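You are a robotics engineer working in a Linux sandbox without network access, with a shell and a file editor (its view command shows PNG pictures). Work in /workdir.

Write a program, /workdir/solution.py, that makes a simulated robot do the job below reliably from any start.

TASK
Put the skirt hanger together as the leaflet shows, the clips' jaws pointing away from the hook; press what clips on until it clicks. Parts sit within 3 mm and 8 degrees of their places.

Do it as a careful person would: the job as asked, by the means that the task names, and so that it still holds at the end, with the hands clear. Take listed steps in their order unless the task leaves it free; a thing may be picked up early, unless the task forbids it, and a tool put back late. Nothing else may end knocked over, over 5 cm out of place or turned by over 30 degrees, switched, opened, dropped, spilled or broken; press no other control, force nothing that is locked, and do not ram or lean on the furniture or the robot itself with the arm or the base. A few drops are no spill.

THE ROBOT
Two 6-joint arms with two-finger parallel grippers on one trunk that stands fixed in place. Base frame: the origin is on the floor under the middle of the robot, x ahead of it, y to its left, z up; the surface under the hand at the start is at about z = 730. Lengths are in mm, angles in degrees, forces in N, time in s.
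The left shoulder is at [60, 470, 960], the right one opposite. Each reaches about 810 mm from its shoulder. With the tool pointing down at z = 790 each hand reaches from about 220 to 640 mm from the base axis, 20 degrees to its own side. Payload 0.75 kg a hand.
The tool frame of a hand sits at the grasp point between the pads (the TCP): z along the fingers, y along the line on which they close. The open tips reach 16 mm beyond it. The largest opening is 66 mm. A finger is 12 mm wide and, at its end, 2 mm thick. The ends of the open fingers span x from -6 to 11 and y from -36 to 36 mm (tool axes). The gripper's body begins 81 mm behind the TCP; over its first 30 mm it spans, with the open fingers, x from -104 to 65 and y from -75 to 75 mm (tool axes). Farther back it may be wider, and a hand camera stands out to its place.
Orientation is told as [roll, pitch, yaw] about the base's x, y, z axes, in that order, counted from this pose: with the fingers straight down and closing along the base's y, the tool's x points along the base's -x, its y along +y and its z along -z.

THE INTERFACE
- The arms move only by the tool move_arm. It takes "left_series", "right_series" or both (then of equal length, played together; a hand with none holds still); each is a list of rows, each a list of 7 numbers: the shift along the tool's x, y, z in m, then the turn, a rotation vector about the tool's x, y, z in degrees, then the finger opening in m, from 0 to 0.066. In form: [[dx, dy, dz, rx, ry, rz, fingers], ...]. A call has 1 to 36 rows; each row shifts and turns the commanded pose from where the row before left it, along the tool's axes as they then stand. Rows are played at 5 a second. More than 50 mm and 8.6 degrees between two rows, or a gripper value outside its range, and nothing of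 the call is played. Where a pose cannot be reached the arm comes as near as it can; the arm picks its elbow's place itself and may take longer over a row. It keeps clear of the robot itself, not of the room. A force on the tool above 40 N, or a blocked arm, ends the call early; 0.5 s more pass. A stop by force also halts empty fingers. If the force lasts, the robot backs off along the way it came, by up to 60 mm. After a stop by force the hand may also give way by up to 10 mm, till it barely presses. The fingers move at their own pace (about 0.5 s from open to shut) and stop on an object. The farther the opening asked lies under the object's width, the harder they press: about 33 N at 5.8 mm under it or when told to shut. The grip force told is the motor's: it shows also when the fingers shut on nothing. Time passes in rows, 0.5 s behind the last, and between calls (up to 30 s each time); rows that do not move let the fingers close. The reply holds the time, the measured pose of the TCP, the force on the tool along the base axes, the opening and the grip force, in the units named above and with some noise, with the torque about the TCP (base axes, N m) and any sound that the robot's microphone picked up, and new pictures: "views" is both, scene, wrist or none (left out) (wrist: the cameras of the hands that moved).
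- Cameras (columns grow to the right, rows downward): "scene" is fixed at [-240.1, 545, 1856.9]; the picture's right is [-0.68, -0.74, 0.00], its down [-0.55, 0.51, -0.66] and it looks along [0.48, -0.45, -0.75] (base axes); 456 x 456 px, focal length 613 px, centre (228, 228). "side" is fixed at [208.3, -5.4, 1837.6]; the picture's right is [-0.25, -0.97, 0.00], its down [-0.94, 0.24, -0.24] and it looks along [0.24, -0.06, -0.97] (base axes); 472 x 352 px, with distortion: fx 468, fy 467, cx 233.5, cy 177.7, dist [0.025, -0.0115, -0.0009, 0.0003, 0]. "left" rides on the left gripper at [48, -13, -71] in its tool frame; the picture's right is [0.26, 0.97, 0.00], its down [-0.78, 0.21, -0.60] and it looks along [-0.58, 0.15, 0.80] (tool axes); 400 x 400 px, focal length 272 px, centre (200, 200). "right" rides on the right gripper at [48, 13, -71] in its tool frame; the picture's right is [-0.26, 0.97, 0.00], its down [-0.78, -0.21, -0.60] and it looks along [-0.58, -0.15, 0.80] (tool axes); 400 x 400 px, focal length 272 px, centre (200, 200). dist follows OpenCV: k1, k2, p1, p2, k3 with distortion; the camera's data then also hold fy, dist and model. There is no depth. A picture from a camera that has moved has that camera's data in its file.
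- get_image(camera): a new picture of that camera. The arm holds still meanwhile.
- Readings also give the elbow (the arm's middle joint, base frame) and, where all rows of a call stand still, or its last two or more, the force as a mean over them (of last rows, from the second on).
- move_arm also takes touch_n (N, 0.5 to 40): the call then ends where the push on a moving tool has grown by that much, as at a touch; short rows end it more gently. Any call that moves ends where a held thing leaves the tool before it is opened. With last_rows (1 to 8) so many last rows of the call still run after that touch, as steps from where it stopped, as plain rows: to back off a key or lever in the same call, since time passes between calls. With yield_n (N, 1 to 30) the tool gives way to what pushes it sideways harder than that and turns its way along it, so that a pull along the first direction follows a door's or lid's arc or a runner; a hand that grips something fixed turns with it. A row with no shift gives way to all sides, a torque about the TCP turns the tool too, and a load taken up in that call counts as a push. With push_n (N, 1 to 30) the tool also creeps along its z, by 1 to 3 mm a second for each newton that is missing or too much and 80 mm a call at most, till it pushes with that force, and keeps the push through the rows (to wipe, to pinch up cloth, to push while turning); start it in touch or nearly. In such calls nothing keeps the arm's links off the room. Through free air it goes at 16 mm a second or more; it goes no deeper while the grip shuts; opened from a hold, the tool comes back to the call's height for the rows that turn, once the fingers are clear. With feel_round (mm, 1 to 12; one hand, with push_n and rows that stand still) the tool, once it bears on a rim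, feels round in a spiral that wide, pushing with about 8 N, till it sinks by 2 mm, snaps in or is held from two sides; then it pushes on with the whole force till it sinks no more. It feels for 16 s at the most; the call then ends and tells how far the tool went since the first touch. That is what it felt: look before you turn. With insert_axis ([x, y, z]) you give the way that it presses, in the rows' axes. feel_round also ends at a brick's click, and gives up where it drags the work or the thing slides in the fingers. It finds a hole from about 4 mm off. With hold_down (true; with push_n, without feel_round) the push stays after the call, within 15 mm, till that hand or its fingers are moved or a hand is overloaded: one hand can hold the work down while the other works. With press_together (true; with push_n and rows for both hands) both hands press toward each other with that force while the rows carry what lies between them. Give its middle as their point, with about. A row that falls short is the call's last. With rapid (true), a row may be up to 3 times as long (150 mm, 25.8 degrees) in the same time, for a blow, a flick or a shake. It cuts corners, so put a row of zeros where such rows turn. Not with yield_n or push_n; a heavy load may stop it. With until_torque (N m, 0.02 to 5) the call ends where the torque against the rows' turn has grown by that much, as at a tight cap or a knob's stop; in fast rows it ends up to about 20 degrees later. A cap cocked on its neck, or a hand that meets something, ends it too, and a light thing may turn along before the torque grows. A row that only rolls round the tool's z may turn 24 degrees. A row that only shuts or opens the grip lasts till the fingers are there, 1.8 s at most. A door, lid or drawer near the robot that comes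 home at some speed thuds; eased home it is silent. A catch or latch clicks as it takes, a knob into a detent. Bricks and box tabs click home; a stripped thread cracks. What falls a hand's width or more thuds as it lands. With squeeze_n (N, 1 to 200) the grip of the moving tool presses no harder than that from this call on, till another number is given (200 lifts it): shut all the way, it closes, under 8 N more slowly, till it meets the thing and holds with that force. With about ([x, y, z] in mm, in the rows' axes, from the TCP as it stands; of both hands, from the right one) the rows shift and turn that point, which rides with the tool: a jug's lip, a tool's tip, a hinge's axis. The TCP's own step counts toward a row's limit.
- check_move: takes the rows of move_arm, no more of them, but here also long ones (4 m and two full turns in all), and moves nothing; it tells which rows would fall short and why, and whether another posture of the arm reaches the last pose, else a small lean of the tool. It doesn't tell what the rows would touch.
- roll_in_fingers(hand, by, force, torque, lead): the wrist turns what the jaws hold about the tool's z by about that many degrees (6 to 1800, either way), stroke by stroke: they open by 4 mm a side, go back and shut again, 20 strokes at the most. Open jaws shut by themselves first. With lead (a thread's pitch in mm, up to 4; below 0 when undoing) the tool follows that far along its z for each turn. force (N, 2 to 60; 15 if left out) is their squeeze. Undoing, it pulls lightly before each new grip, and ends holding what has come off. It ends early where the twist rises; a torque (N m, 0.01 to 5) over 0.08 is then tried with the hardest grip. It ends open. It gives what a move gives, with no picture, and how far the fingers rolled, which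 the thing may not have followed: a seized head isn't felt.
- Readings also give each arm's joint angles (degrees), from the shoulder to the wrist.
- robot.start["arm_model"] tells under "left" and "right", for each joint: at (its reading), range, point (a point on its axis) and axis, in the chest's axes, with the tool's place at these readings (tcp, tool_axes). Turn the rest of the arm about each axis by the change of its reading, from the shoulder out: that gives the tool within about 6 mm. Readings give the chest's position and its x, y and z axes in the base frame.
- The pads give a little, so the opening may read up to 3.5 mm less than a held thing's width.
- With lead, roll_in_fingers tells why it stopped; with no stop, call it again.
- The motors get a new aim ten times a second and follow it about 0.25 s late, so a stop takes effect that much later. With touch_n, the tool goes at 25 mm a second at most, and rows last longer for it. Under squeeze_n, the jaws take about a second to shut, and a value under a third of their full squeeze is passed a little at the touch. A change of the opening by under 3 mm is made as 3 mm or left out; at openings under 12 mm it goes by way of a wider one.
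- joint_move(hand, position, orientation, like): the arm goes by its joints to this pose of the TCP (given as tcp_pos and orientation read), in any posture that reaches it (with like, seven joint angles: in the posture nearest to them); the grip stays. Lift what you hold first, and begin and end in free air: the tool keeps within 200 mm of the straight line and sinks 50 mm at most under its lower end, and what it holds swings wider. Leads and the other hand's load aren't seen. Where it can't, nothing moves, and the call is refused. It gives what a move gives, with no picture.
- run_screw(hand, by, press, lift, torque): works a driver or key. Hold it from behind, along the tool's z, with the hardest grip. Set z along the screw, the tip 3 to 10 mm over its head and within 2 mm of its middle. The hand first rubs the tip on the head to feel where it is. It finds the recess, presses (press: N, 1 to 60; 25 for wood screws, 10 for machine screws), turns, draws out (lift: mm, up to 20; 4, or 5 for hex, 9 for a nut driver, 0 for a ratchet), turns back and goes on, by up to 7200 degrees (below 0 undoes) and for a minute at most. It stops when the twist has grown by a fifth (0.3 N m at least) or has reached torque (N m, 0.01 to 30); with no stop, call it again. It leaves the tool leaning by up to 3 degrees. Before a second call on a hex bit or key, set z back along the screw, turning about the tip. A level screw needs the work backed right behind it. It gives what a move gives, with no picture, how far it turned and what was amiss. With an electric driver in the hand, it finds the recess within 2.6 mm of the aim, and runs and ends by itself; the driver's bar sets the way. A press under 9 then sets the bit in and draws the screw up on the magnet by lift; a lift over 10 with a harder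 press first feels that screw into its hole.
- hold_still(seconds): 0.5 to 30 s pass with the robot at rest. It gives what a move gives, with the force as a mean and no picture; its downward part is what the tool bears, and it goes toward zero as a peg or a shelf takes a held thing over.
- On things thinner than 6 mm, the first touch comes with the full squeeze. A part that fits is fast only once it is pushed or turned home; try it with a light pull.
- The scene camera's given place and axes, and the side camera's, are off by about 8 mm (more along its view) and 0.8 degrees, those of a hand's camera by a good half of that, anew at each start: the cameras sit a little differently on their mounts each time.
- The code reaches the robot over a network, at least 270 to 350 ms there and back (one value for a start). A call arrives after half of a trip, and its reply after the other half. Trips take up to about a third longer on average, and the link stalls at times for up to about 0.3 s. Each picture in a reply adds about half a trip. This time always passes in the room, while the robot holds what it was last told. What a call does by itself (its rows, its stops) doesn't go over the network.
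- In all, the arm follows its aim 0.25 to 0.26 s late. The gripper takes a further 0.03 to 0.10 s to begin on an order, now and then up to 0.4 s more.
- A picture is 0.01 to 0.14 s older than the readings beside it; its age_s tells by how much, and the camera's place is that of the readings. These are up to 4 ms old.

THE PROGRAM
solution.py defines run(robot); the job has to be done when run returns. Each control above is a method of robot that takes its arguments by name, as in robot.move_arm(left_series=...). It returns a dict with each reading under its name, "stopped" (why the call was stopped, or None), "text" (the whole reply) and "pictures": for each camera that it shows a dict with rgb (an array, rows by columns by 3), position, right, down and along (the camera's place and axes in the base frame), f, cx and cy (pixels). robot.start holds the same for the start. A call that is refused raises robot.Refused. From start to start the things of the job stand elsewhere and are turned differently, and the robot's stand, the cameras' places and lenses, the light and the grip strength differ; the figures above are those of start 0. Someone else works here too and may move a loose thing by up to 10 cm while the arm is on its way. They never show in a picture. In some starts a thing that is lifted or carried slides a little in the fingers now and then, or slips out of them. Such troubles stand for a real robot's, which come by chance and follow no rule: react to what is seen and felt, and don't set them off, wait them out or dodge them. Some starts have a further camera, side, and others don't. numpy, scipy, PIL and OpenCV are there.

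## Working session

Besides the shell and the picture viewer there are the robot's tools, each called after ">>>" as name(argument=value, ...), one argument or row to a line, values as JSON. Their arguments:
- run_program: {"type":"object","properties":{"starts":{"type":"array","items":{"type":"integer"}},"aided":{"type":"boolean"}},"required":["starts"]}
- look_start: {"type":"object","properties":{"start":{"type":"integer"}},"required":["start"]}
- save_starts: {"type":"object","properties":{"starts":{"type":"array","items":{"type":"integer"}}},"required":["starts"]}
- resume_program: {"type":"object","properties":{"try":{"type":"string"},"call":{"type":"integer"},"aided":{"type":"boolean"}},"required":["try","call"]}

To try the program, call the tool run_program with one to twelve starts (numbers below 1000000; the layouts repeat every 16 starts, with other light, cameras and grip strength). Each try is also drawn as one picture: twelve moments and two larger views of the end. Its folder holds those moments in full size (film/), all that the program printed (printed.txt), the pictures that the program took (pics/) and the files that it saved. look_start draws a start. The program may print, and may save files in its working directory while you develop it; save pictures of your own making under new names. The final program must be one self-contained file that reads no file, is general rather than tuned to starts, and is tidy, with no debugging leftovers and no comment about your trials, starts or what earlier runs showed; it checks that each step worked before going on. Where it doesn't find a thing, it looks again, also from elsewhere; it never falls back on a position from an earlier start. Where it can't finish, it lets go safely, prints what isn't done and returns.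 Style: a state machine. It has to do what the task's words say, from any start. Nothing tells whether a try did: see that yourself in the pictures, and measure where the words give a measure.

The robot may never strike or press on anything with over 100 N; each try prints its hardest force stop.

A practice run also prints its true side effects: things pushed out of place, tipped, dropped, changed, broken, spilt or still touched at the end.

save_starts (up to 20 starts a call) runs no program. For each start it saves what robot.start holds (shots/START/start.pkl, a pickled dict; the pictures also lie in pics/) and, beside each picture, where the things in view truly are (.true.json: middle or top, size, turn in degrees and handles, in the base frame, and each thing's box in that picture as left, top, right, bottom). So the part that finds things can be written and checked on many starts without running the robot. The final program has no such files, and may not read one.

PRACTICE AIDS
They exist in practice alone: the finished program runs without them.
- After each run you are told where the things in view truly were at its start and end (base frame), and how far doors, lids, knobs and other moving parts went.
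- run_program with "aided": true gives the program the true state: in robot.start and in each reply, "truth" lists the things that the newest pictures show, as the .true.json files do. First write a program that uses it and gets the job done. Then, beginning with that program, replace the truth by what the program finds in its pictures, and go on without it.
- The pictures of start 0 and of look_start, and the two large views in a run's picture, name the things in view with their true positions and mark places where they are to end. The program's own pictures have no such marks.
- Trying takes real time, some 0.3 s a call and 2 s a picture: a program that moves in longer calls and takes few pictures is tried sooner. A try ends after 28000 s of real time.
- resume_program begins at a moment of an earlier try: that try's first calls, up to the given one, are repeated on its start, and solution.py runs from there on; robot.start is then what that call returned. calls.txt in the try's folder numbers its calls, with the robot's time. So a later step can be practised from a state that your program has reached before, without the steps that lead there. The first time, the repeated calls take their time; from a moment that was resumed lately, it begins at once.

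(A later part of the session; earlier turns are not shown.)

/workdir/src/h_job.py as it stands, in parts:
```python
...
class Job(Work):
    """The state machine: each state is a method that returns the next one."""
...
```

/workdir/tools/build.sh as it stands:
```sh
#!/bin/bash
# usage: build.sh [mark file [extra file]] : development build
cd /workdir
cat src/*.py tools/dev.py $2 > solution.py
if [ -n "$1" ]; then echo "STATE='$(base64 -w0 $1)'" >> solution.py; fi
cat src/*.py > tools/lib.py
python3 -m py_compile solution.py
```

View /workdir/v/m0.png

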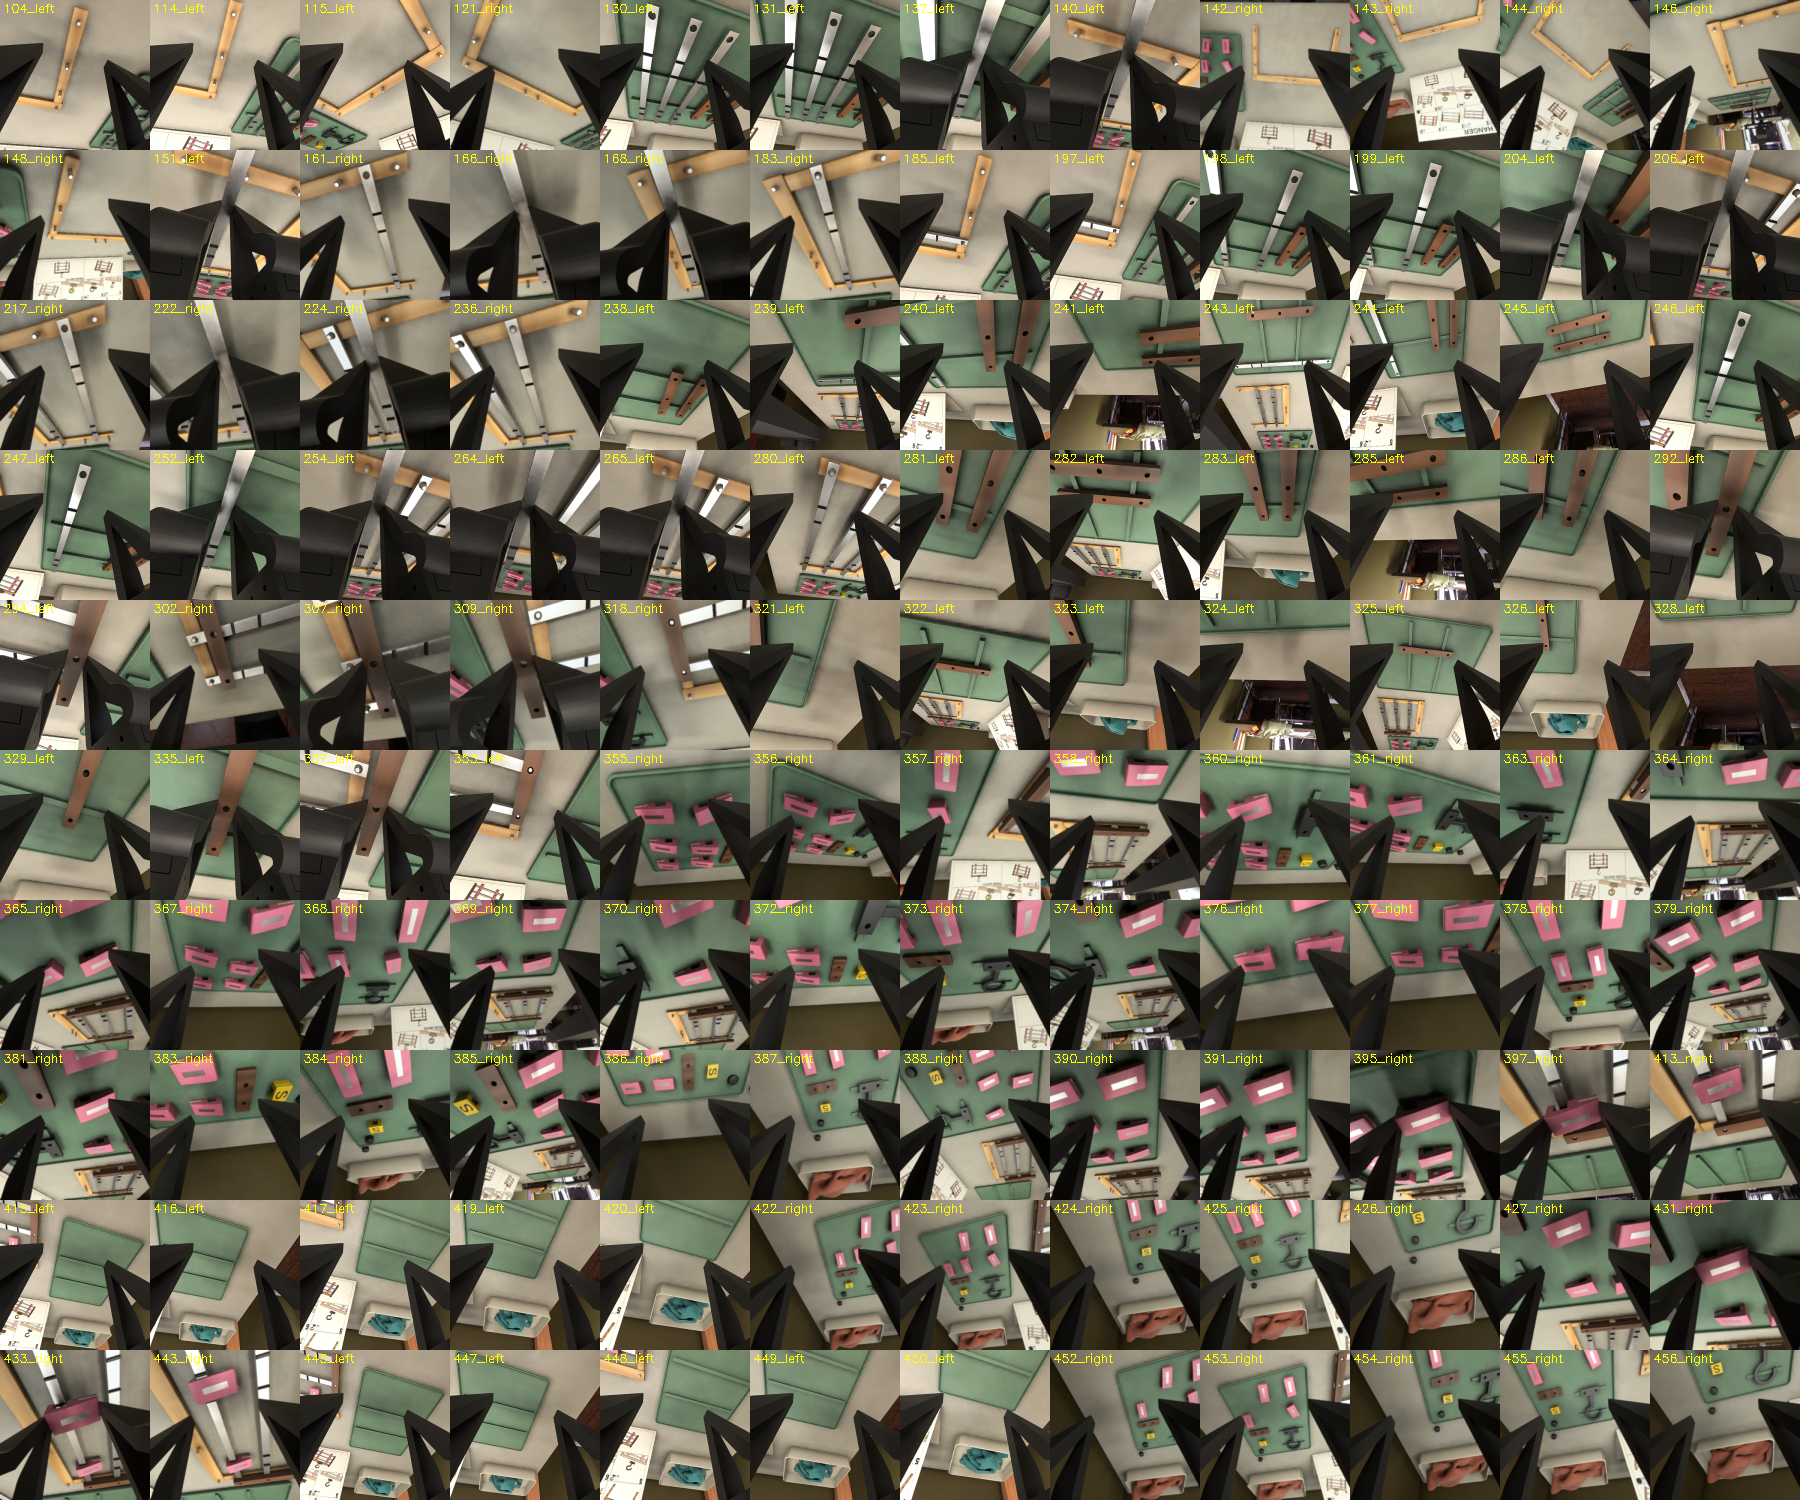

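```bash
cd /workdir && python3 - <<'EOF'
import glob,cv2,numpy as np
P=sorted(glob.glob('/workdir/runs/065_start375/pics/*.png'),key=lambda p:int(p.split('/')[-1].split('_')[0]))
for k,Q in enumerate((P[:54],)):
    out=[]
    for p in Q:
        im=cv2.resize(cv2.imread(p),(200,200),interpolation=cv2.INTER_AREA); cv2.putText(im,p.split('/')[-1][:-4],(3,12),0,0.4,(0,255,255),1); out.append(im)
    while len(out)%9: out.append(np.zeros_like(out[0]))
    cv2.imwrite('/workdir/v/m%d.png'%k,np.vstack([np.hstack(out[i:i+9]) for i in range(0,len(out),9)]))
EOF
cat src/f_bench.py
```

```text
# ---------------------------------------------------------------------------- the bench

Sighting = namedtuple("Sighting", "arm q view lay frame weight", defaults=(None, None))
Touch = namedtuple("Touch", "arm q lay", defaults=(0,))


class Bench:
    """Both arms and the frame. Sightings of the frame tell where it lies and how far the arms' readings are off."""
    ERROR_SPREAD = np.array([1, 1.5, 1.5, 2.5, 2.5, 2, 6, 6, 4, 0.3, 0.3, 0.3])

    def __init__(self, robot):
        self.robot = robot
        self.arms = self.left, self.right = Arm(robot, "left"), Arm(robot, "right")
        self.lays, self.sightings, self.touches = [], [], []
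        self.random = np.random.default_rng(1)
        self.frame, self.hanger, self.drags = None, frame_shape(), 0

    def search_frame(self, arm, attempt):
        """A rough pose of the frame from pictures taken high above the table, or None."""
        x, y = ((340, -130), (420, -60), (300, -220), (440, -200))[attempt % 4]
        place, views = np.array([x, y if arm is self.right else y + 170, 1020.0]), []
        for turn, lean in ((0, -20), (-15, 12), (40, -5)):
            goal = arm.over(place, -arm.side * (15 + turn), 0, lean)
            if goal is not None:
                arm.travel(goal, look=True)
                arm.find_mount()
                views.append(arm.view())
        score, guess = Plan(views).spot(SHAPES["frame"], WOOD, TABLE, 7.7)[0]
        log("search", score, guess[:2, 3], yaw_of(guess))
        return guess if score > 0.35 else None

    def fit_sighting(self, s, sigma):
        """The sighting with the frame fitted in its picture, or None if it does not show there."""
        s.view.camera = s.arm.camera_pose(s.q)
        fit = s.view.fit(self.hanger, self.lay(s.lay), sigma, pose(act(s.arm.true_pose(s.q), (0, 0, -40))))
        log("sight", s.arm.name, fit.seen, fit.share, untwist(inv(self.lay(s.lay)) @ fit.pose))
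        if fit.share < 0.6 or fit.seen < 60:
            return None
        spread = np.linalg.inv(fit.information + 1e-4 * np.eye(6)) + np.diag([0.4] * 3 + [0.2] * 3) ** 2
        return s._replace(frame=inv(s.view.camera) @ fit.pose, weight=np.linalg.cholesky(np.linalg.inv(spread)).T)

    def sight_frame(self, arm, sigma):
        """Add the frame in the arm's picture to the calibration. Tells whether it was seen."""
        sighting = self.fit_sighting(Sighting(arm, arm.q, arm.view(), len(self.lays) - 1), sigma)
        if sighting:
            self.sightings.append(sighting)
            self.adjust()
            self.frame = self.lay(-1)
        return bool(sighting)

    def refine(self):
        """Fit all sightings anew, since a fit from a rough calibration may have caught the wrong edges."""
        for scale in (2, 1.5, 1, 0.7):
            sigma = np.array([1, 1, 1, 0.25, 0.25, 0.25]) * scale
            self.sightings = [self.fit_sighting(s, sigma) or s for s in self.sightings]
            self.adjust()

    def adjust(self):
        """The arms' errors and the frame's places that agree best with all sightings and touches."""
        def sighting_miss(s, error, lay):
            pivot = pose(act(s.arm.true_pose(s.q), (0, 0, -40)))
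            seen = s.arm.camera_pose(s.q, error) @ s.frame
            return s.weight @ untwist(inv(pivot) @ seen @ inv(flat(lay[0], lay[1], TABLE, lay[2])) @ pivot)

        def touch_miss(t, error, lay):
            return (act(t.arm.true_pose(t.q, error), TIP)[2:] - TABLE) / 0.2

        n = len(self.ERROR_SPREAD)
        x = np.r_[self.left.error, self.right.error, np.ravel(self.lays)]
        prior = np.r_[np.tile(self.ERROR_SPREAD ** -2, 2), np.zeros(len(x) - 2 * n)]
        records = [(s, sighting_miss) for s in self.sightings] + [(t, touch_miss) for t in self.touches]
        for sweep in range(3):
            H, g = np.diag(prior + 1e-6), prior * x
            for record, miss in records:
                used = np.r_[np.arange(n) + n * self.arms.index(record.arm), np.arange(3) + 2 * n + 3 * record.lay]
                r, *nudged = (miss(record, v[:n], v[n:]) for v in x[used] + 0.01 * np.eye(n + 4, n + 3, -1))
                J = (nudged - r).T / 0.01
                trust = 1 / max(1, np.linalg.norm(r) / 4) if sweep else 1
                H[np.ix_(used, used)] += trust * J.T @ J
                g[used] += trust * J.T @ r
            x = x - np.linalg.solve(H, g)
        self.left.error, self.right.error, self.lays = x[:n], x[n:2 * n], list(x[2 * n:].reshape(-1, 3))

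    def lay(self, index):
        return flat(*self.lays[index][:2], TABLE, self.lays[index][2])

    def viewpoint(self, arm, heights):
        """A pose that shows much of the frame, in a posture unlike those that have seen it before."""
        known = [s.q for s in self.sightings if s.arm is arm] + [arm.q]
        best, merit = None, 0
        for _ in range(40):
            point = act(self.frame, (self.random.choice((-120, 120)), self.random.choice((70, 70, -50)), 8))
            T = arm.over(point, arm.bearing(point) + self.random.uniform(-150, 150), self.random.uniform(*heights),
                         self.random.uniform(-12, 22))
            if T is None or T[0, 3] > 520:
                continue
            view = View(arm.picture(), T @ arm.mount, arm.white)
            view.mask_fingers(T, OPEN)
            shown = view.visible(SHAPES["frame"], self.frame, ())[3].sum()
            novelty = min(np.linalg.norm((arm.joints(T) - q) * (1, 1, 1, 1, 1, 0.3)) for q in known)
            if min(shown, 350) * novelty > merit:
                best, merit = T, min(shown, 350) * novelty
        return best

    def calibrate(self, arm, count):
        """Look at the frame from several sides. Tells whether it was where it was thought to be."""
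        seen = 0
        for _ in range(count + 3):
            known = sum(s.arm is arm for s in self.sightings)
            goal = self.viewpoint(arm, (170, 220) if known < 2 else (70, 150))
            if goal is not None:
                arm.travel(goal, look=True)
                fresh = not any(s.lay == len(self.lays) - 1 for s in self.sightings)
                scale = 1 if known < 2 or fresh else 0.4
                seen += self.sight_frame(arm, np.array([7, 7, 6, 2, 2, 2.5]) * scale)
            if seen == count:
                return True
        return False

    def locate(self, arm, count):
        """Search for the frame and take so many sightings of it. Tells whether it was found."""
        self.other(arm).park()
        for attempt in range(6):
            guess = self.search_frame(arm, attempt)
            if guess is not None:
                self.frame = guess
                self.lays.append(np.array([guess[0, 3], guess[1, 3], yaw_of(guess)]))
                if self.calibrate(arm, count):
                    return True
        return False

    def tie(self, arm, lay):
        """If the arm finds the frame where it saw it before, the other arm's sightings since are of the same place."""
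        self.other(arm).park()
        self.frame = self.lay(lay)
        arm.travel(self.viewpoint(arm, (100, 150)), look=True)
        if not self.see_frame(arm, (3, 3, 3, 0.7, 0.7, 1)) or apart(self.frame, self.lay(lay)) > 3:
            return False
        self.sightings = [s._replace(lay=len(self.lays) - 1) if s.lay == lay else s for s in self.sightings]
        self.adjust()
        self.frame = self.lay(-1)
        return True

    def sound(self, arm, point):
        """Touch the bare table with the shut fingers, and add that to the calibration."""
        goal = pinch(point, arm.bearing(point))
        if arm.joints(raised(goal, 60)) is None or arm.joints(raised(goal, -6)) is None:
            return
        arm.opening = 0
        arm.travel(raised(goal, 12))
        arm.go(raised(goal, -6), step=2, free=False)
        miss = act(arm.tool, TIP)[2] - TABLE
        log("sound", arm.name, point, miss, arm.force)
        if abs(miss) < 4:
            self.touches.append(Touch(arm, arm.q))
        arm.go(raised(goal, 40), free=False)
        arm.opening = OPEN
        self.adjust()

    def map_from(self, arm, goals):
        self.other(arm).park()
        views = []
        for goal in goals:
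            if goal is not None:
                arm.travel(goal, look=True)
                views.append(arm.view())
        return Plan(views)

    def survey(self, arm, middle):
        """A map of a third of the table."""
        spots = ((290, -70), (290, 70), (430, -80), (430, 50), (530, -20))
        return self.map_from(arm, [arm.over(np.array([x, middle + y, TABLE]), 0, 230) for x, y in spots])

    def look_around(self, arm, points, height, lean):
        """A map of the table around three points, each seen from another side if that is in reach."""
        def side(point, turns):
            yaws = arm.bearing(point) + np.array(turns)
            goals = (arm.over(point + rot(UP * yaw) @ (15, 0, 0), yaw, height + more, lean)
                     for more, yaw in product((0, 60), yaws))
            return next((T for T in goals if T is not None), None)

        return self.map_from(arm, map(side, points, ((-85, -130, -50), (0, 25, -25, 170), (85, 130, 50))))

    def frame_way(self, goal, lane):
        """Poses that take the frame to the goal; it is turned in the middle of the lane between the trays."""
        (x, y), yaw = self.frame[:2, 3], yaw_of(self.frame)
        end = np.array([*goal[:2, 3], yaw + wrap(yaw_of(goal) - yaw)])
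        corners = [np.array([x, y, yaw]), end]
        if abs(end[2] - yaw) > 8:
            corners[1:1] = np.array([(x, lane, yaw), (end[0], lane, yaw), (end[0], lane, end[2])])
        way = corners[:1]
        for a, b in zip(corners, corners[1:]):
            count = int(np.abs((b - a) / (25, 25, 8)).max() + 0.8)
            way += [a + (b - a) * (k + 1) / count for k in range(count)]
        return [flat(x, y, TABLE, yaw) for x, y, yaw in way]

    def frame_hold(self, way):
        """The arm and the grasp that take the frame farthest along a way, the wood's width there, and how far."""
        spots = [(k * LEG_X, y, 90, 17.6) for k in (-1, 1) for y in (-54, 6, 56)]
        spots += [(x, RAIL_Y, 0, 25) for x in (-105, -55, 55, 105)]
        best, merit = None, 0
        free = [arm for arm in self.arms if not arm.laden]
        for arm, (x, y, yaw, width), turn, lean in product(free, spots, (0, 180), (0, 20, -20)):
            grasp = pinch((x, y, 1.5 + 0.08 * abs(lean)), yaw + turn, lean)
            q = arm.joints(way[0] @ grasp)
            if q is None or act(way[0], (x, y, 0))[0] > 500 or arm.joints(raised(way[0] @ grasp, 60)) is None:
                continue
            reached, margin = 0, 20
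            while reached < len(way) and q is not None and arm.chain.margin(q) > 4:
                reached, margin = reached + 1, min(margin, arm.chain.margin(q))
                q = arm.joints(way[reached % len(way)] @ grasp, q)
            worth = reached - 1 + 0.03 * margin - 0.02 * abs(lean) + 0.5 * self.drags * self.random.random()
            if reached > 1 and worth > merit:
                best, merit = (arm, grasp, width, reached), worth
        return best

    def see_frame(self, arm, sigma, pivot=None, others=(), shape=None):
        """Bring the frame's pose up to date from the arm's picture. Tells whether it was seen."""
        fit = arm.view().fit(shape or self.hanger, levelled(self.frame, TABLE), sigma, pivot, others)
        log("see frame", arm.name, fit.seen, fit.share, untwist(inv(self.frame) @ fit.pose))
        if fit.share > (0.45 if apart(fit.pose, self.frame) < 4 else 0.58) and fit.seen > 40:
            self.frame = fit.pose
            return True
        return False

    def frame_is_gone(self, arm, others=()):
        """Bring the frame's pose up to date if the arm's picture should show it. Tells whether it is not there."""
        pivot = pose(act(arm.tool, (30, 0, 40)))
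        return (arm.view().visible(self.hanger, self.frame, others)[3].sum() > 55
                and not any(self.see_frame(arm, (s, s, 0.3, 0.15, 0.15, s / 2.5), pivot, others) for s in (4, 9)))

    def drag_frame(self, way):
        """Take the frame along a way as far as one grasp allows. Tells whether it was seen afterwards."""
        hold = self.frame_hold(way)
        if hold is None:
            return False
        arm, grasp, width, reached = hold
        self.drags += 1
        log("drag", arm.name, P(grasp), reached, len(way))
        self.other(arm).park()
        arm.opening = OPEN
        arm.travel(raised(self.frame @ grasp, 50), look=True)
        if not self.see_frame(arm, (3, 3, 2, 0.5, 0.5, 1), pose(act(self.frame @ grasp, TIP))):
            return False
        arm.opening = width + 20
        arm.descend(self.frame @ grasp, 14)
        arm.grip(0)
        held = inv(arm.tool) @ self.frame
        log("gripped", arm.width, P(held))
        if abs(arm.width - width) < 4:
            rise = self.frame[2, 3] - TABLE
            arm.go(*(raised(T, rise) @ inv(held) for T in way[1:reached]), step=15)
        log("dragged", arm.width, arm.force)
        self.frame = levelled(arm.tool @ held, TABLE)
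        arm.grip(width + 20)
        arm.lift(25)
        arm.opening = OPEN
        arm.go(raised(arm.tool, 45), look=True)
        seen = self.see_frame(arm, (4, 4, 2, 0.5, 0.5, 3), pose(act(self.frame @ grasp, TIP)))
        self.frame = levelled(self.frame, TABLE)
        return seen

    def other(self, arm):
        return self.right if arm is self.left else self.left
```

View /workdir/v/m0.png

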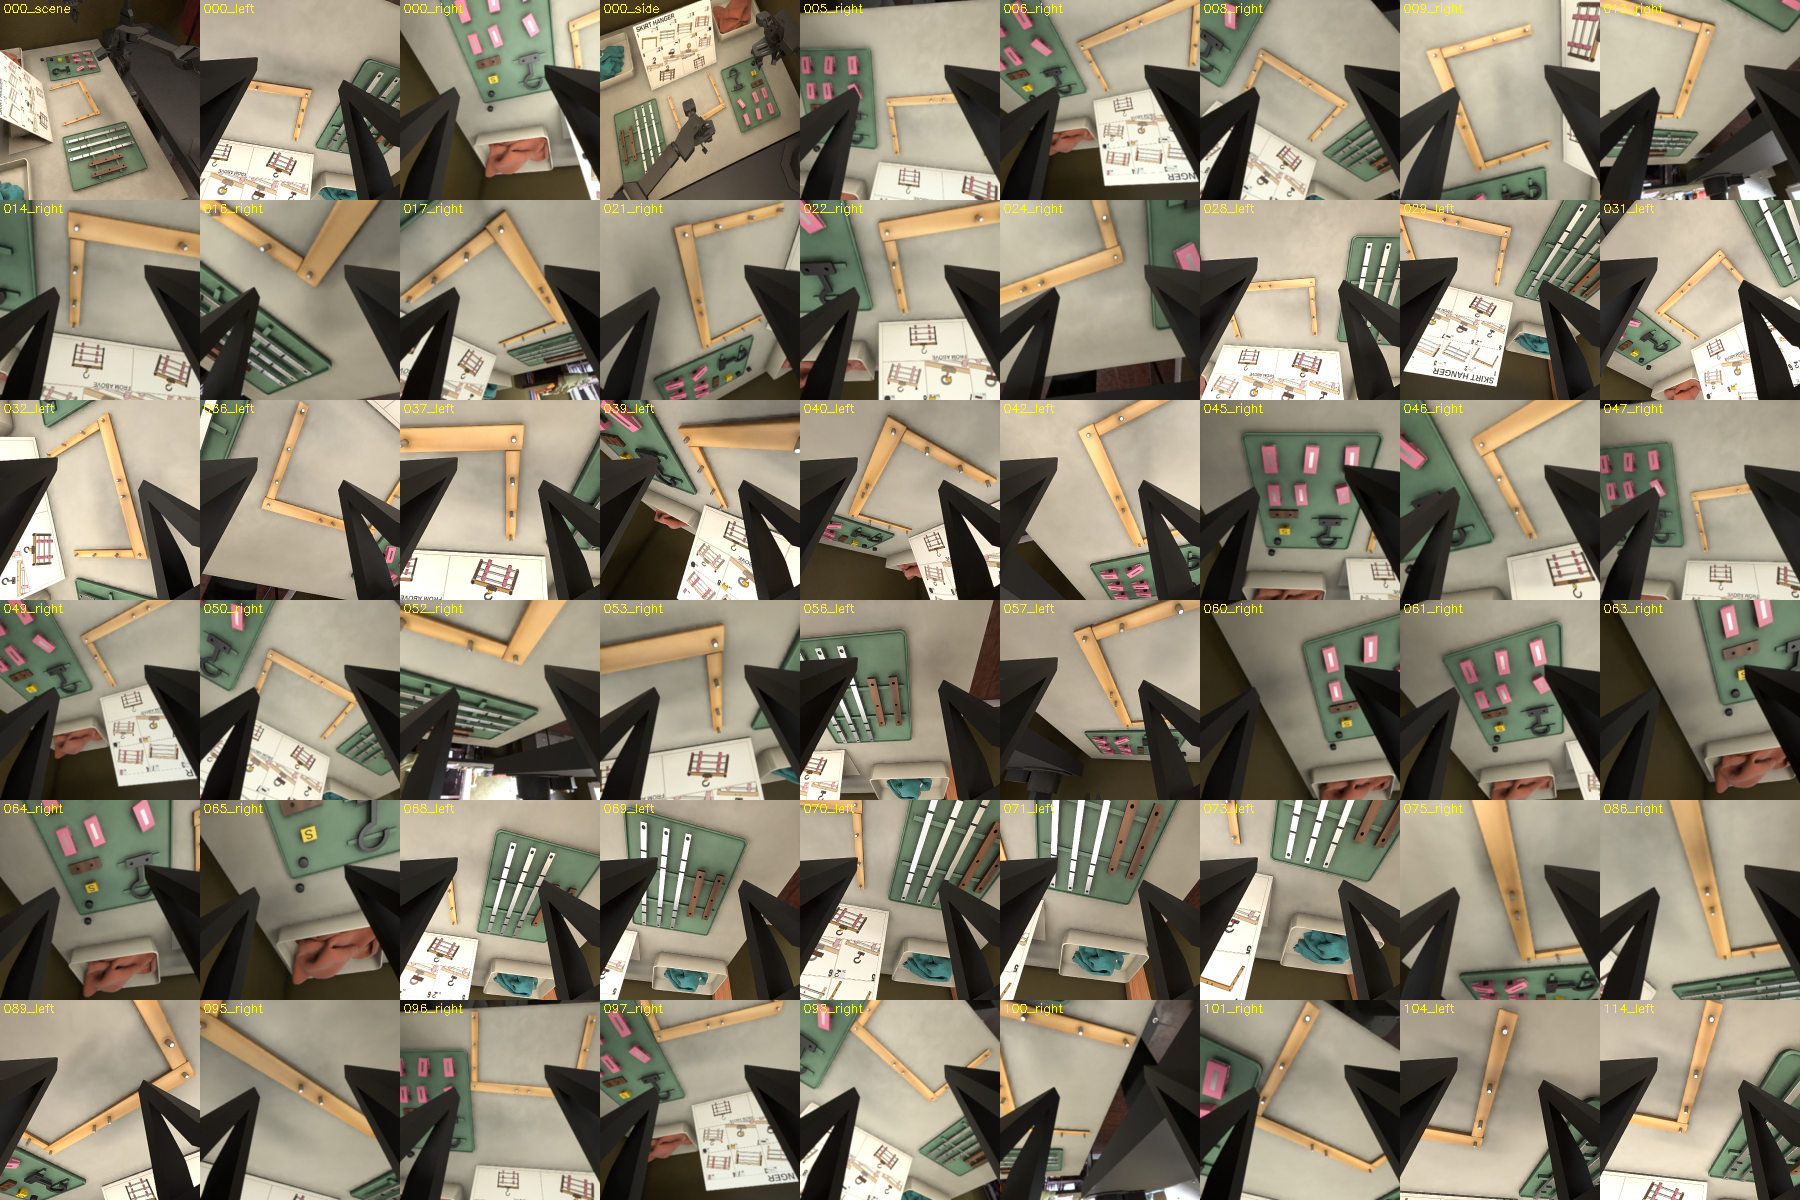

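```bash
cd /workdir && cat > /tmp/stop.py <<'EOF'

Job.choose = lambda self: None
EOF
tools/build.sh "" /tmp/stop.py
```

```text
(no output)
```

>>> run_program(
  starts=[375],
  aided=true,
)

```text
start 375: the program ran to its end; ended at 249 s after 65 calls; force stops 0; side effects: none; picture: runs/070_start375/film.png
truly, at the start (base frame, mm): hanger frame middle [511.0, -78.0, 741.0], turned 97.0 degrees; clip bar middle [450.0, 180.0, 748.0], turned 0.0 degrees; clip bar middle [450.0, 223.0, 748.0], turned 0.0 degrees; clip bar middle [450.0, 266.0, 748.0], turned 0.0 degrees; side strip middle [450.0, 310.0, 747.0], turned -90.0 degrees; side strip middle [450.0, 356.0, 747.0], turned -90.0 degrees; skirt clip middle [335.0, -321.0, 745.0], turned -86.0 degrees; skirt clip middle [335.0, -394.0, 745.0], turned -95.0 degrees; skirt clip middle [335.0, -470.0, 745.0], turned -88.0 degrees; skirt clip middle [411.0, -322.0, 745.0], turned 108.0 degrees; skirt clip middle [411.0, -412.0, 745.0], turned -83.0 degrees; skirt clip middle [413.0, -470.0, 745.0], turned -88.0 degrees; hanger hook middle [534.0, -340.0, 746.0], turned -90.0 degrees; head plate middle [472.0, -455.0, 739.0], turned -90.0 degrees; size marker middle [523.0, -455.0, 743.0], turned -90.0 degrees; corner cap middle [637.0, -506.0, 737.0], turned 12.0 degrees
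truly, at the end (base frame, mm): hanger frame middle [371.0, -88.0, 741.0], turned -91.0 degrees; clip bar middle [450.0, 180.0, 748.0], turned 0.0 degrees; clip bar middle [450.0, 223.0, 748.0], turned 0.0 degrees; clip bar middle [450.0, 266.0, 748.0], turned 0.0 degrees; side strip middle [450.0, 310.0, 747.0], turned -90.0 degrees; side strip middle [450.0, 356.0, 747.0], turned -90.0 degrees; skirt clip middle [335.0, -321.0, 745.0], turned -86.0 degrees; skirt clip middle [335.0, -394.0, 745.0], turned -95.0 degrees; skirt clip middle [335.0, -470.0, 745.0], turned -88.0 degrees; skirt clip middle [411.0, -322.0, 745.0], turned 108.0 degrees; skirt clip middle [411.0, -412.0, 745.0], turned -83.0 degrees; skirt clip middle [413.0, -470.0, 745.0], turned -88.0 degrees; hanger hook middle [534.0, -340.0, 746.0], turned -90.0 degrees; head plate middle [472.0, -455.0, 739.0], turned -90.0 degrees; size marker middle [523.0, -455.0, 743.0], turned -90.0 degrees; corner cap middle [637.0, -506.0, 737.0], turned 12.0 degrees
```

```bash
cd /workdir && cp final_054.py solution.py; cut -c1-260 runs/070_start375/out.txt
```

```text
#0 STATE set_up bar
#6 search 0.84 [500. -34.] 96.91
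#7 sight right 452.21 0.65 [-20.19 -11.44  -8.66  -2.08   1.38   1.42]
#9 sight right 349.87 0.69 [ 0.33 -9.79 16.36  0.5  -2.25 -0.11]
#10 sight right 370.68 0.45 [-2.48  6.97  7.84  1.52 -2.25 -1.62]
#11 sight right 313.59 0.79 [-4.57 -2.54  7.66  0.65  0.87  0.44]
#12 sight right 385.69 0.78 [-7.55  3.81  5.68  0.86 -1.62 -1.73]
#13 sight right 502.85 0.83 [ 0.97  5.91 -1.55  0.19 -1.87 -1.31]
#15 sight right 367.65 0.78 [-5.43 -5.   -0.   -0.86 -1.01  0.21]
#19 search 0.82 [508. -70.] 94.85
#20 sight left 505.84 0.9 [-6.54 -5.51 -1.97 -1.41 -1.42 -0.03]
#22 sight left 261.42 0.91 [-1.66  3.38  0.45  0.19  0.32 -0.32]
#23 sight left 431.34 0.9 [ 1.07 -1.83  0.04  0.1  -0.15  0.19]
#24 sight left 368.77 0.85 [ 0.09  0.85  1.03  0.2  -0.09  0.08]
#25 sight left 271.05 0.89 [ 0.83 -0.07 -0.33 -0.06 -0.34  0.12]
#26 sight left 339.6 0.93 [ 1.84  0.23 -0.3  -0.02 -0.36  0.27]
#29 see frame right 385.01 0.87 [-0.91 -0.14  4.24 -1.12 -0.7  -0.35]
#29 STATE map_table bar
#40 trays [-510. -252.] [156. 406.] 614.0
#40 bar [(0.87, '(446.0 238.0 743.0 y0.0 t0.0)'), (0.86, '(446.0 196.0 743.0 y0.0 t0.0)'), (0.86, '(444.0 282.0 743.0 y0.0 t0.0)')]
#40 strip [(0.88, '(442.0 370.0 743.0 y91.3 t0.0)'), (0.87, '(442.0 324.0 743.0 y91.3 t0.0)')]
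#40 clip [(0.78, '(410.0 -312.0 735.0 y-78.2 t0.0)'), (0.77, '(338.0 -306.0 735.0 y100.0 t0.0)'), (0.76, '(414.0 -402.0 735.0 y-87.3 t0.0)'), (0.74, '(418.0 -460.0 735.0 y90.9 t0.0)'), (0.71, '(338.0 -382.0 735.0 y81.8 t0.0)'), (0.71, '(340.0 -460.0 735.0 y100
#40 hook [(0.73, '(536.0 -330.0 743.0 y-93.3 t0.0)')]
#40 plate [(0.79, '(476.0 -446.0 735.0 y88.9 t0.0)')]
#40 marker [(0.79, '(526.0 -448.0 735.0 y90.0 t0.0)')]
#40 cap [(0.83, '(636.0 -496.0 735.0 y20.0 t0.0)'), (0.82, '(578.0 -470.0 735.0 y0.0 t0.0)')]
#40 STATE bring_frame bar
#40 drag right (51.2 86.0 17.2 y0.0 t180.0) 31 31
#42 see frame right 330.89 0.92 [-0.35  1.63  0.07 -0.23 -1.12 -0.2 ]
#47 gripped 25.1 (-49.2 86.6 18.2 y150.8 t179.7)
#49 dragged 25.1 [ 7.8  7.  -3.9]
#52 see frame right 326.73 0.9 [-3.67  1.1   0.41  0.95  1.71 -0.27]
#52 STATE bring_frame bar
#52 STATE touch_table bar
#54 see frame left 408.03 0.93 [ 1.35  0.6   0.55 -0.12  0.15  0.25]
#56 sound left [332.17  21.7  730.  ] 0.03 [-2.3  3.9  6.5]
#59 see frame right 389.47 0.81 [ 0.43  0.53  1.96  0.72  1.02 -0.74]
#61 sound right [ 330.61 -168.2   730.  ] -1.89 [-5.7 -4.8 13.5]
#64 sound right [ 401.56 -114.44  730.  ] 0.79 [ -8.1 -10.    8.5]
#65 sight right 465.98 0.72 [-2.42 -1.49  1.29 -0.74 -0.48  0.03]
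#65 sight right 349.4 0.73 [ 0.47 -0.66  2.07 -0.15 -0.44  0.28]
#65 sight right 303.77 0.88 [ 0.42 -0.65  1.67 -0.59 -0.3   0.04]
#65 sight right 386.31 0.81 [-2.66  0.58  1.95  0.49 -0.25 -0.47]
#65 sight right 502.87 0.84 [ 1.01  3.38  0.7   0.08 -0.7  -0.58]
#65 sight right 369.43 0.8 [-2.19 -2.75  0.74 -0.19 -0.42  0.43]
#65 sight left 506.02 0.9 [-0.11  0.03  0.02 -0.22 -0.07  0.07]
#65 sight left 261.43 0.91 [-1.05 -0.37 -0.39 -0.07  0.1  -0.08]
#65 sight left 431.35 0.9 [-0.06 -0.88  0.08  0.01  0.01 -0.05]
#65 sight left 368.75 0.85 [-0.48  0.22  1.23  0.05  0.13  0.03]
#65 sight left 271.01 0.89 [ 0.13 -0.15 -0.29 -0.06 -0.11  0.03]
#65 sight left 339.6 0.93 [ 1.31 -0.06 -0.11 -0.03 -0.24  0.23]
#65 sight right 466.47 0.72 [-0.71 -0.84 -0.12 -0.28 -0.12  0.06]
#65 sight right 349.47 0.81 [ 0.51 -0.71  2.98 -0.16 -0.86 -0.02]
#65 sight right 303.1 0.84 [ 0.98 -1.05  0.64 -0.32 -0.05  0.07]
#65 sight right 388.81 0.82 [-1.72  1.4   0.34  0.43  0.03 -0.23]
#65 sight right 502.95 0.84 [ 0.36  2.29  0.19  0.13 -0.28 -0.33]
#65 sight right 373.22 0.87 [-0.96 -1.3   0.41 -0.09 -0.25  0.22]
#65 sight left 506.04 0.9 [-0.22  0.06  0.09 -0.19 -0.02  0.05]
#65 sight left 261.41 0.91 [-0.93 -0.32 -0.38 -0.06  0.08 -0.1 ]
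#65 sight left 431.36 0.9 [ 0.04 -0.96  0.05 -0.01 -0.   -0.03]
#65 sight left 367.46 0.85 [-0.45  0.29  1.18  0.06  0.12  0.02]
#65 sight left 271.02 0.89 [ 0.21 -0.12 -0.27 -0.05 -0.09  0.02]
#65 sight left 339.61 0.93 [ 1.29 -0.05 -0.1  -0.01 -0.21  0.22]
#65 sight right 466.58 0.73 [ 0.23 -0.56 -0.67 -0.12 -0.02  0.09]
#65 sight right 349.89 0.82 [ 0.26 -0.1   1.04  0.02 -0.36  0.05]
#65 sight right 303.08 0.82 [ 0.98 -1.08  0.32 -0.19  0.01  0.06]
#65 sight right 390.21 0.82 [-1.25  1.57  0.3   0.18  0.13 -0.08]
#65 sight right 502.87 0.83 [ 0.1   1.44  0.19  0.02 -0.16 -0.21]
#65 sight right 373.27 0.87 [ 0.24 -0.36 -0.11  0.09 -0.05  0.21]
#65 sight left 506.04 0.9 [-0.2   0.05  0.11 -0.12  0.02  0.04]
#65 sight left 260.14 0.92 [-0.93 -0.38 -0.28 -0.07  0.09 -0.08]
#65 sight left 431.34 0.9 [ 0.06 -0.93  0.05 -0.03 -0.   -0.03]
#65 sight left 367.42 0.84 [-0.44  0.27  1.08  0.03  0.1   0.03]
#65 sight left 271.11 0.89 [ 0.23 -0.14 -0.26 -0.06 -0.08  0.  ]
#65 sight left 338.87 0.93 [ 1.24  0.   -0.09 -0.01 -0.16  0.19]
#65 sight right 466.61 0.72 [ 0.55 -0.54 -0.77 -0.07 -0.06  0.12]
#65 sight right 349.95 0.82 [ 0.16 -0.05  0.84  0.01 -0.23  0.09]
#65 sight right 303.05 0.81 [ 0.74 -0.97  0.11 -0.12 -0.    0.04]
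#65 sight right 390.41 0.82 [-0.95  1.15  0.37  0.11  0.09 -0.06]
#65 sight right 502.75 0.83 [-0.04  1.07  0.11 -0.02 -0.14 -0.2 ]
#65 sight right 373.28 0.87 [ 0.53 -0.11 -0.23  0.07 -0.06  0.14]
#65 sight left 506.05 0.9 [-0.22  0.07  0.11 -0.07  0.02  0.02]
#65 sight left 260.25 0.92 [-0.84 -0.39 -0.19 -0.07  0.08 -0.07]
#65 sight left 431.34 0.9 [ 0.07 -0.91  0.01 -0.05 -0.03 -0.02]
#65 sight left 367.25 0.84 [-0.43  0.25  0.92  0.    0.08  0.03]
#65 sight left 271.14 0.89 [ 0.25 -0.14 -0.26 -0.05 -0.07 -0.  ]
#65 sight left 338.81 0.93 [ 1.14  0.   -0.1  -0.   -0.12  0.17]
#65 error [ 0.66 -0.26 -0.1   0.98 -0.56  1.42 -1.14 -0.3  -1.22  0.1  -0.06 -0.03] [ 0.07 -0.13  0.18 -2.58  3.8   2.77  0.9  -0.21 -0.45 -0.12 -0.09  0.06]
#65 MARK ready t= 248.4 cpu 14
#65 STATE <lambda> bar
#65 END 0 t= 248.4 cpu 14
```

```bash
cd /workdir && cmp solution.py final_054.py && echo final in place; ls runs | tail -3; cat runs/065_start375/pics/009_right.json; echo; ls runs/065_start375/pics | head -50 | tr '\n' ' '; echo; ls runs/070_start375/pics | grep png | head -30 | tr '\n' ' '; echo; head -45 runs/065_start375/calls.txt | tr '\n' ';'; echo; head -32 runs/070_start375/calls.txt | tr '\n' ';'; ls tools
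```

```text
final in place
068_start370
069_start370
070_start375
{"position": [481.0, 33.2, 1014.4], "right": [0.9787, -0.1255, 0.1622], "down": [-0.1615, -0.9593, 0.2317], "along": [0.1265, -0.253, -0.9591], "f": 272.0, "cx": 200.0, "cy": 200.0, "age_s": 0.115}
000_left.json 000_left.png 000_right.json 000_right.png 000_scene.json 000_scene.png 000_side.json 000_side.png 005_right.json 005_right.png 006_right.json 006_right.png 008_right.json 008_right.png 009_right.json 009_right.png 013_right.json 013_right.png 014_right.json 014_right.png 016_right.json 016_right.png 017_right.json 017_right.png 021_right.json 021_right.png 022_right.json 022_right.png 024_right.json 024_right.png 028_left.json 028_left.png 029_left.json 029_left.png 031_left.json 031_left.png 032_left.json 032_left.png 036_left.json 036_left.png 037_left.json 037_left.png 039_left.json 039_left.png 040_left.json 040_left.png 042_left.json 042_left.png 045_right.json 045_right.png 
000_left.png 000_right.png 000_scene.png 000_side.png 005_right.png 006_right.png 008_right.png 009_right.png 013_right.png 014_right.png 016_right.png 018_right.png 020_right.png 024_right.png 027_left.png 028_left.png 030_left.png 031_left.png 035_left.png 036_left.png 038_left.png 040_left.png 041_left.png 044_right.png 045_right.png 047_right.png 048_right.png 050_right.png 051_right.png 052_right.png 
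1 1.0 s joint_move;2 2.1 s joint_move;3 6.8 s move_arm;4 10.2 s move_arm;5 14.0 s move_arm;6 18.0 s move_arm;7 25.1 s move_arm;8 33.8 s move_arm;9 35.5 s move_arm;10 42.2 s move_arm;11 47.1 s move_arm;12 51.4 s move_arm;13 60.1 s move_arm;14 62.4 s move_arm;15 69.0 s move_arm;16 75.4 s move_arm;17 81.8 s move_arm;18 86.6 s move_arm;19 90.0 s move_arm;20 94.0 s move_arm;21 102.2 s move_arm;22 110.9 s move_arm;23 112.6 s move_arm;24 119.3 s move_arm;25 122.4 s move_arm;26 127.3 s move_arm;27 132.1 s move_arm;28 137.2 s move_arm;29 138.3 s move_arm;30 141.9 s move_arm;31 144.7 s move_arm;32 148.4 s move_arm;33 152.3 s move_arm;34 158.6 s move_arm;35 165.6 s move_arm;36 169.9 s move_arm;37 171.0 s move_arm;38 176.2 s move_arm;39 181.3 s move_arm;40 183.7 s move_arm;41 187.0 s move_arm;42 190.1 s move_arm;43 192.6 s move_arm;44 194.7 s move_arm;45 197.4 s move_arm;
1 1.0 s joint_move;2 2.1 s joint_move;3 6.8 s move_arm;4 10.2 s move_arm;5 14.0 s move_arm;6 18.0 s move_arm;7 24.8 s move_arm;8 33.4 s move_arm;9 35.1 s move_arm;10 41.8 s move_arm;11 47.2 s move_arm;12 52.9 s move_arm;13 59.9 s move_arm;14 68.7 s move_arm;15 72.8 s move_arm;16 80.3 s move_arm;17 85.0 s move_arm;18 88.6 s move_arm;19 92.5 s move_arm;20 100.7 s move_arm;21 109.4 s move_arm;22 112.9 s move_arm;23 117.7 s move_arm;24 124.1 s move_arm;25 128.0 s move_arm;26 131.3 s move_arm;27 135.7 s move_arm;28 136.8 s move_arm;29 141.3 s move_arm;30 147.2 s move_arm;31 150.5 s move_arm;32 153.5 s move_arm;_m.py
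_m2.py
_m3.py
aims.py
apps.py
ba.pkl
base.py
bias.py
build.sh
caleval.py
calset.py
clipfit.py
dev.py
ed.py
ends.py
final.py
geo.py
hs.py
ins.py
lib.py
mont.py
o.sh
offline.py
partfit.py
plates.py
raw.py
see.py
show.sh
slides.py
snaps.py
sum.py
t_168.py
t_h.py
t_p.py
t_w.py
t_w2.py
tail.py
tilt.py
vis0.py
zs.py
```

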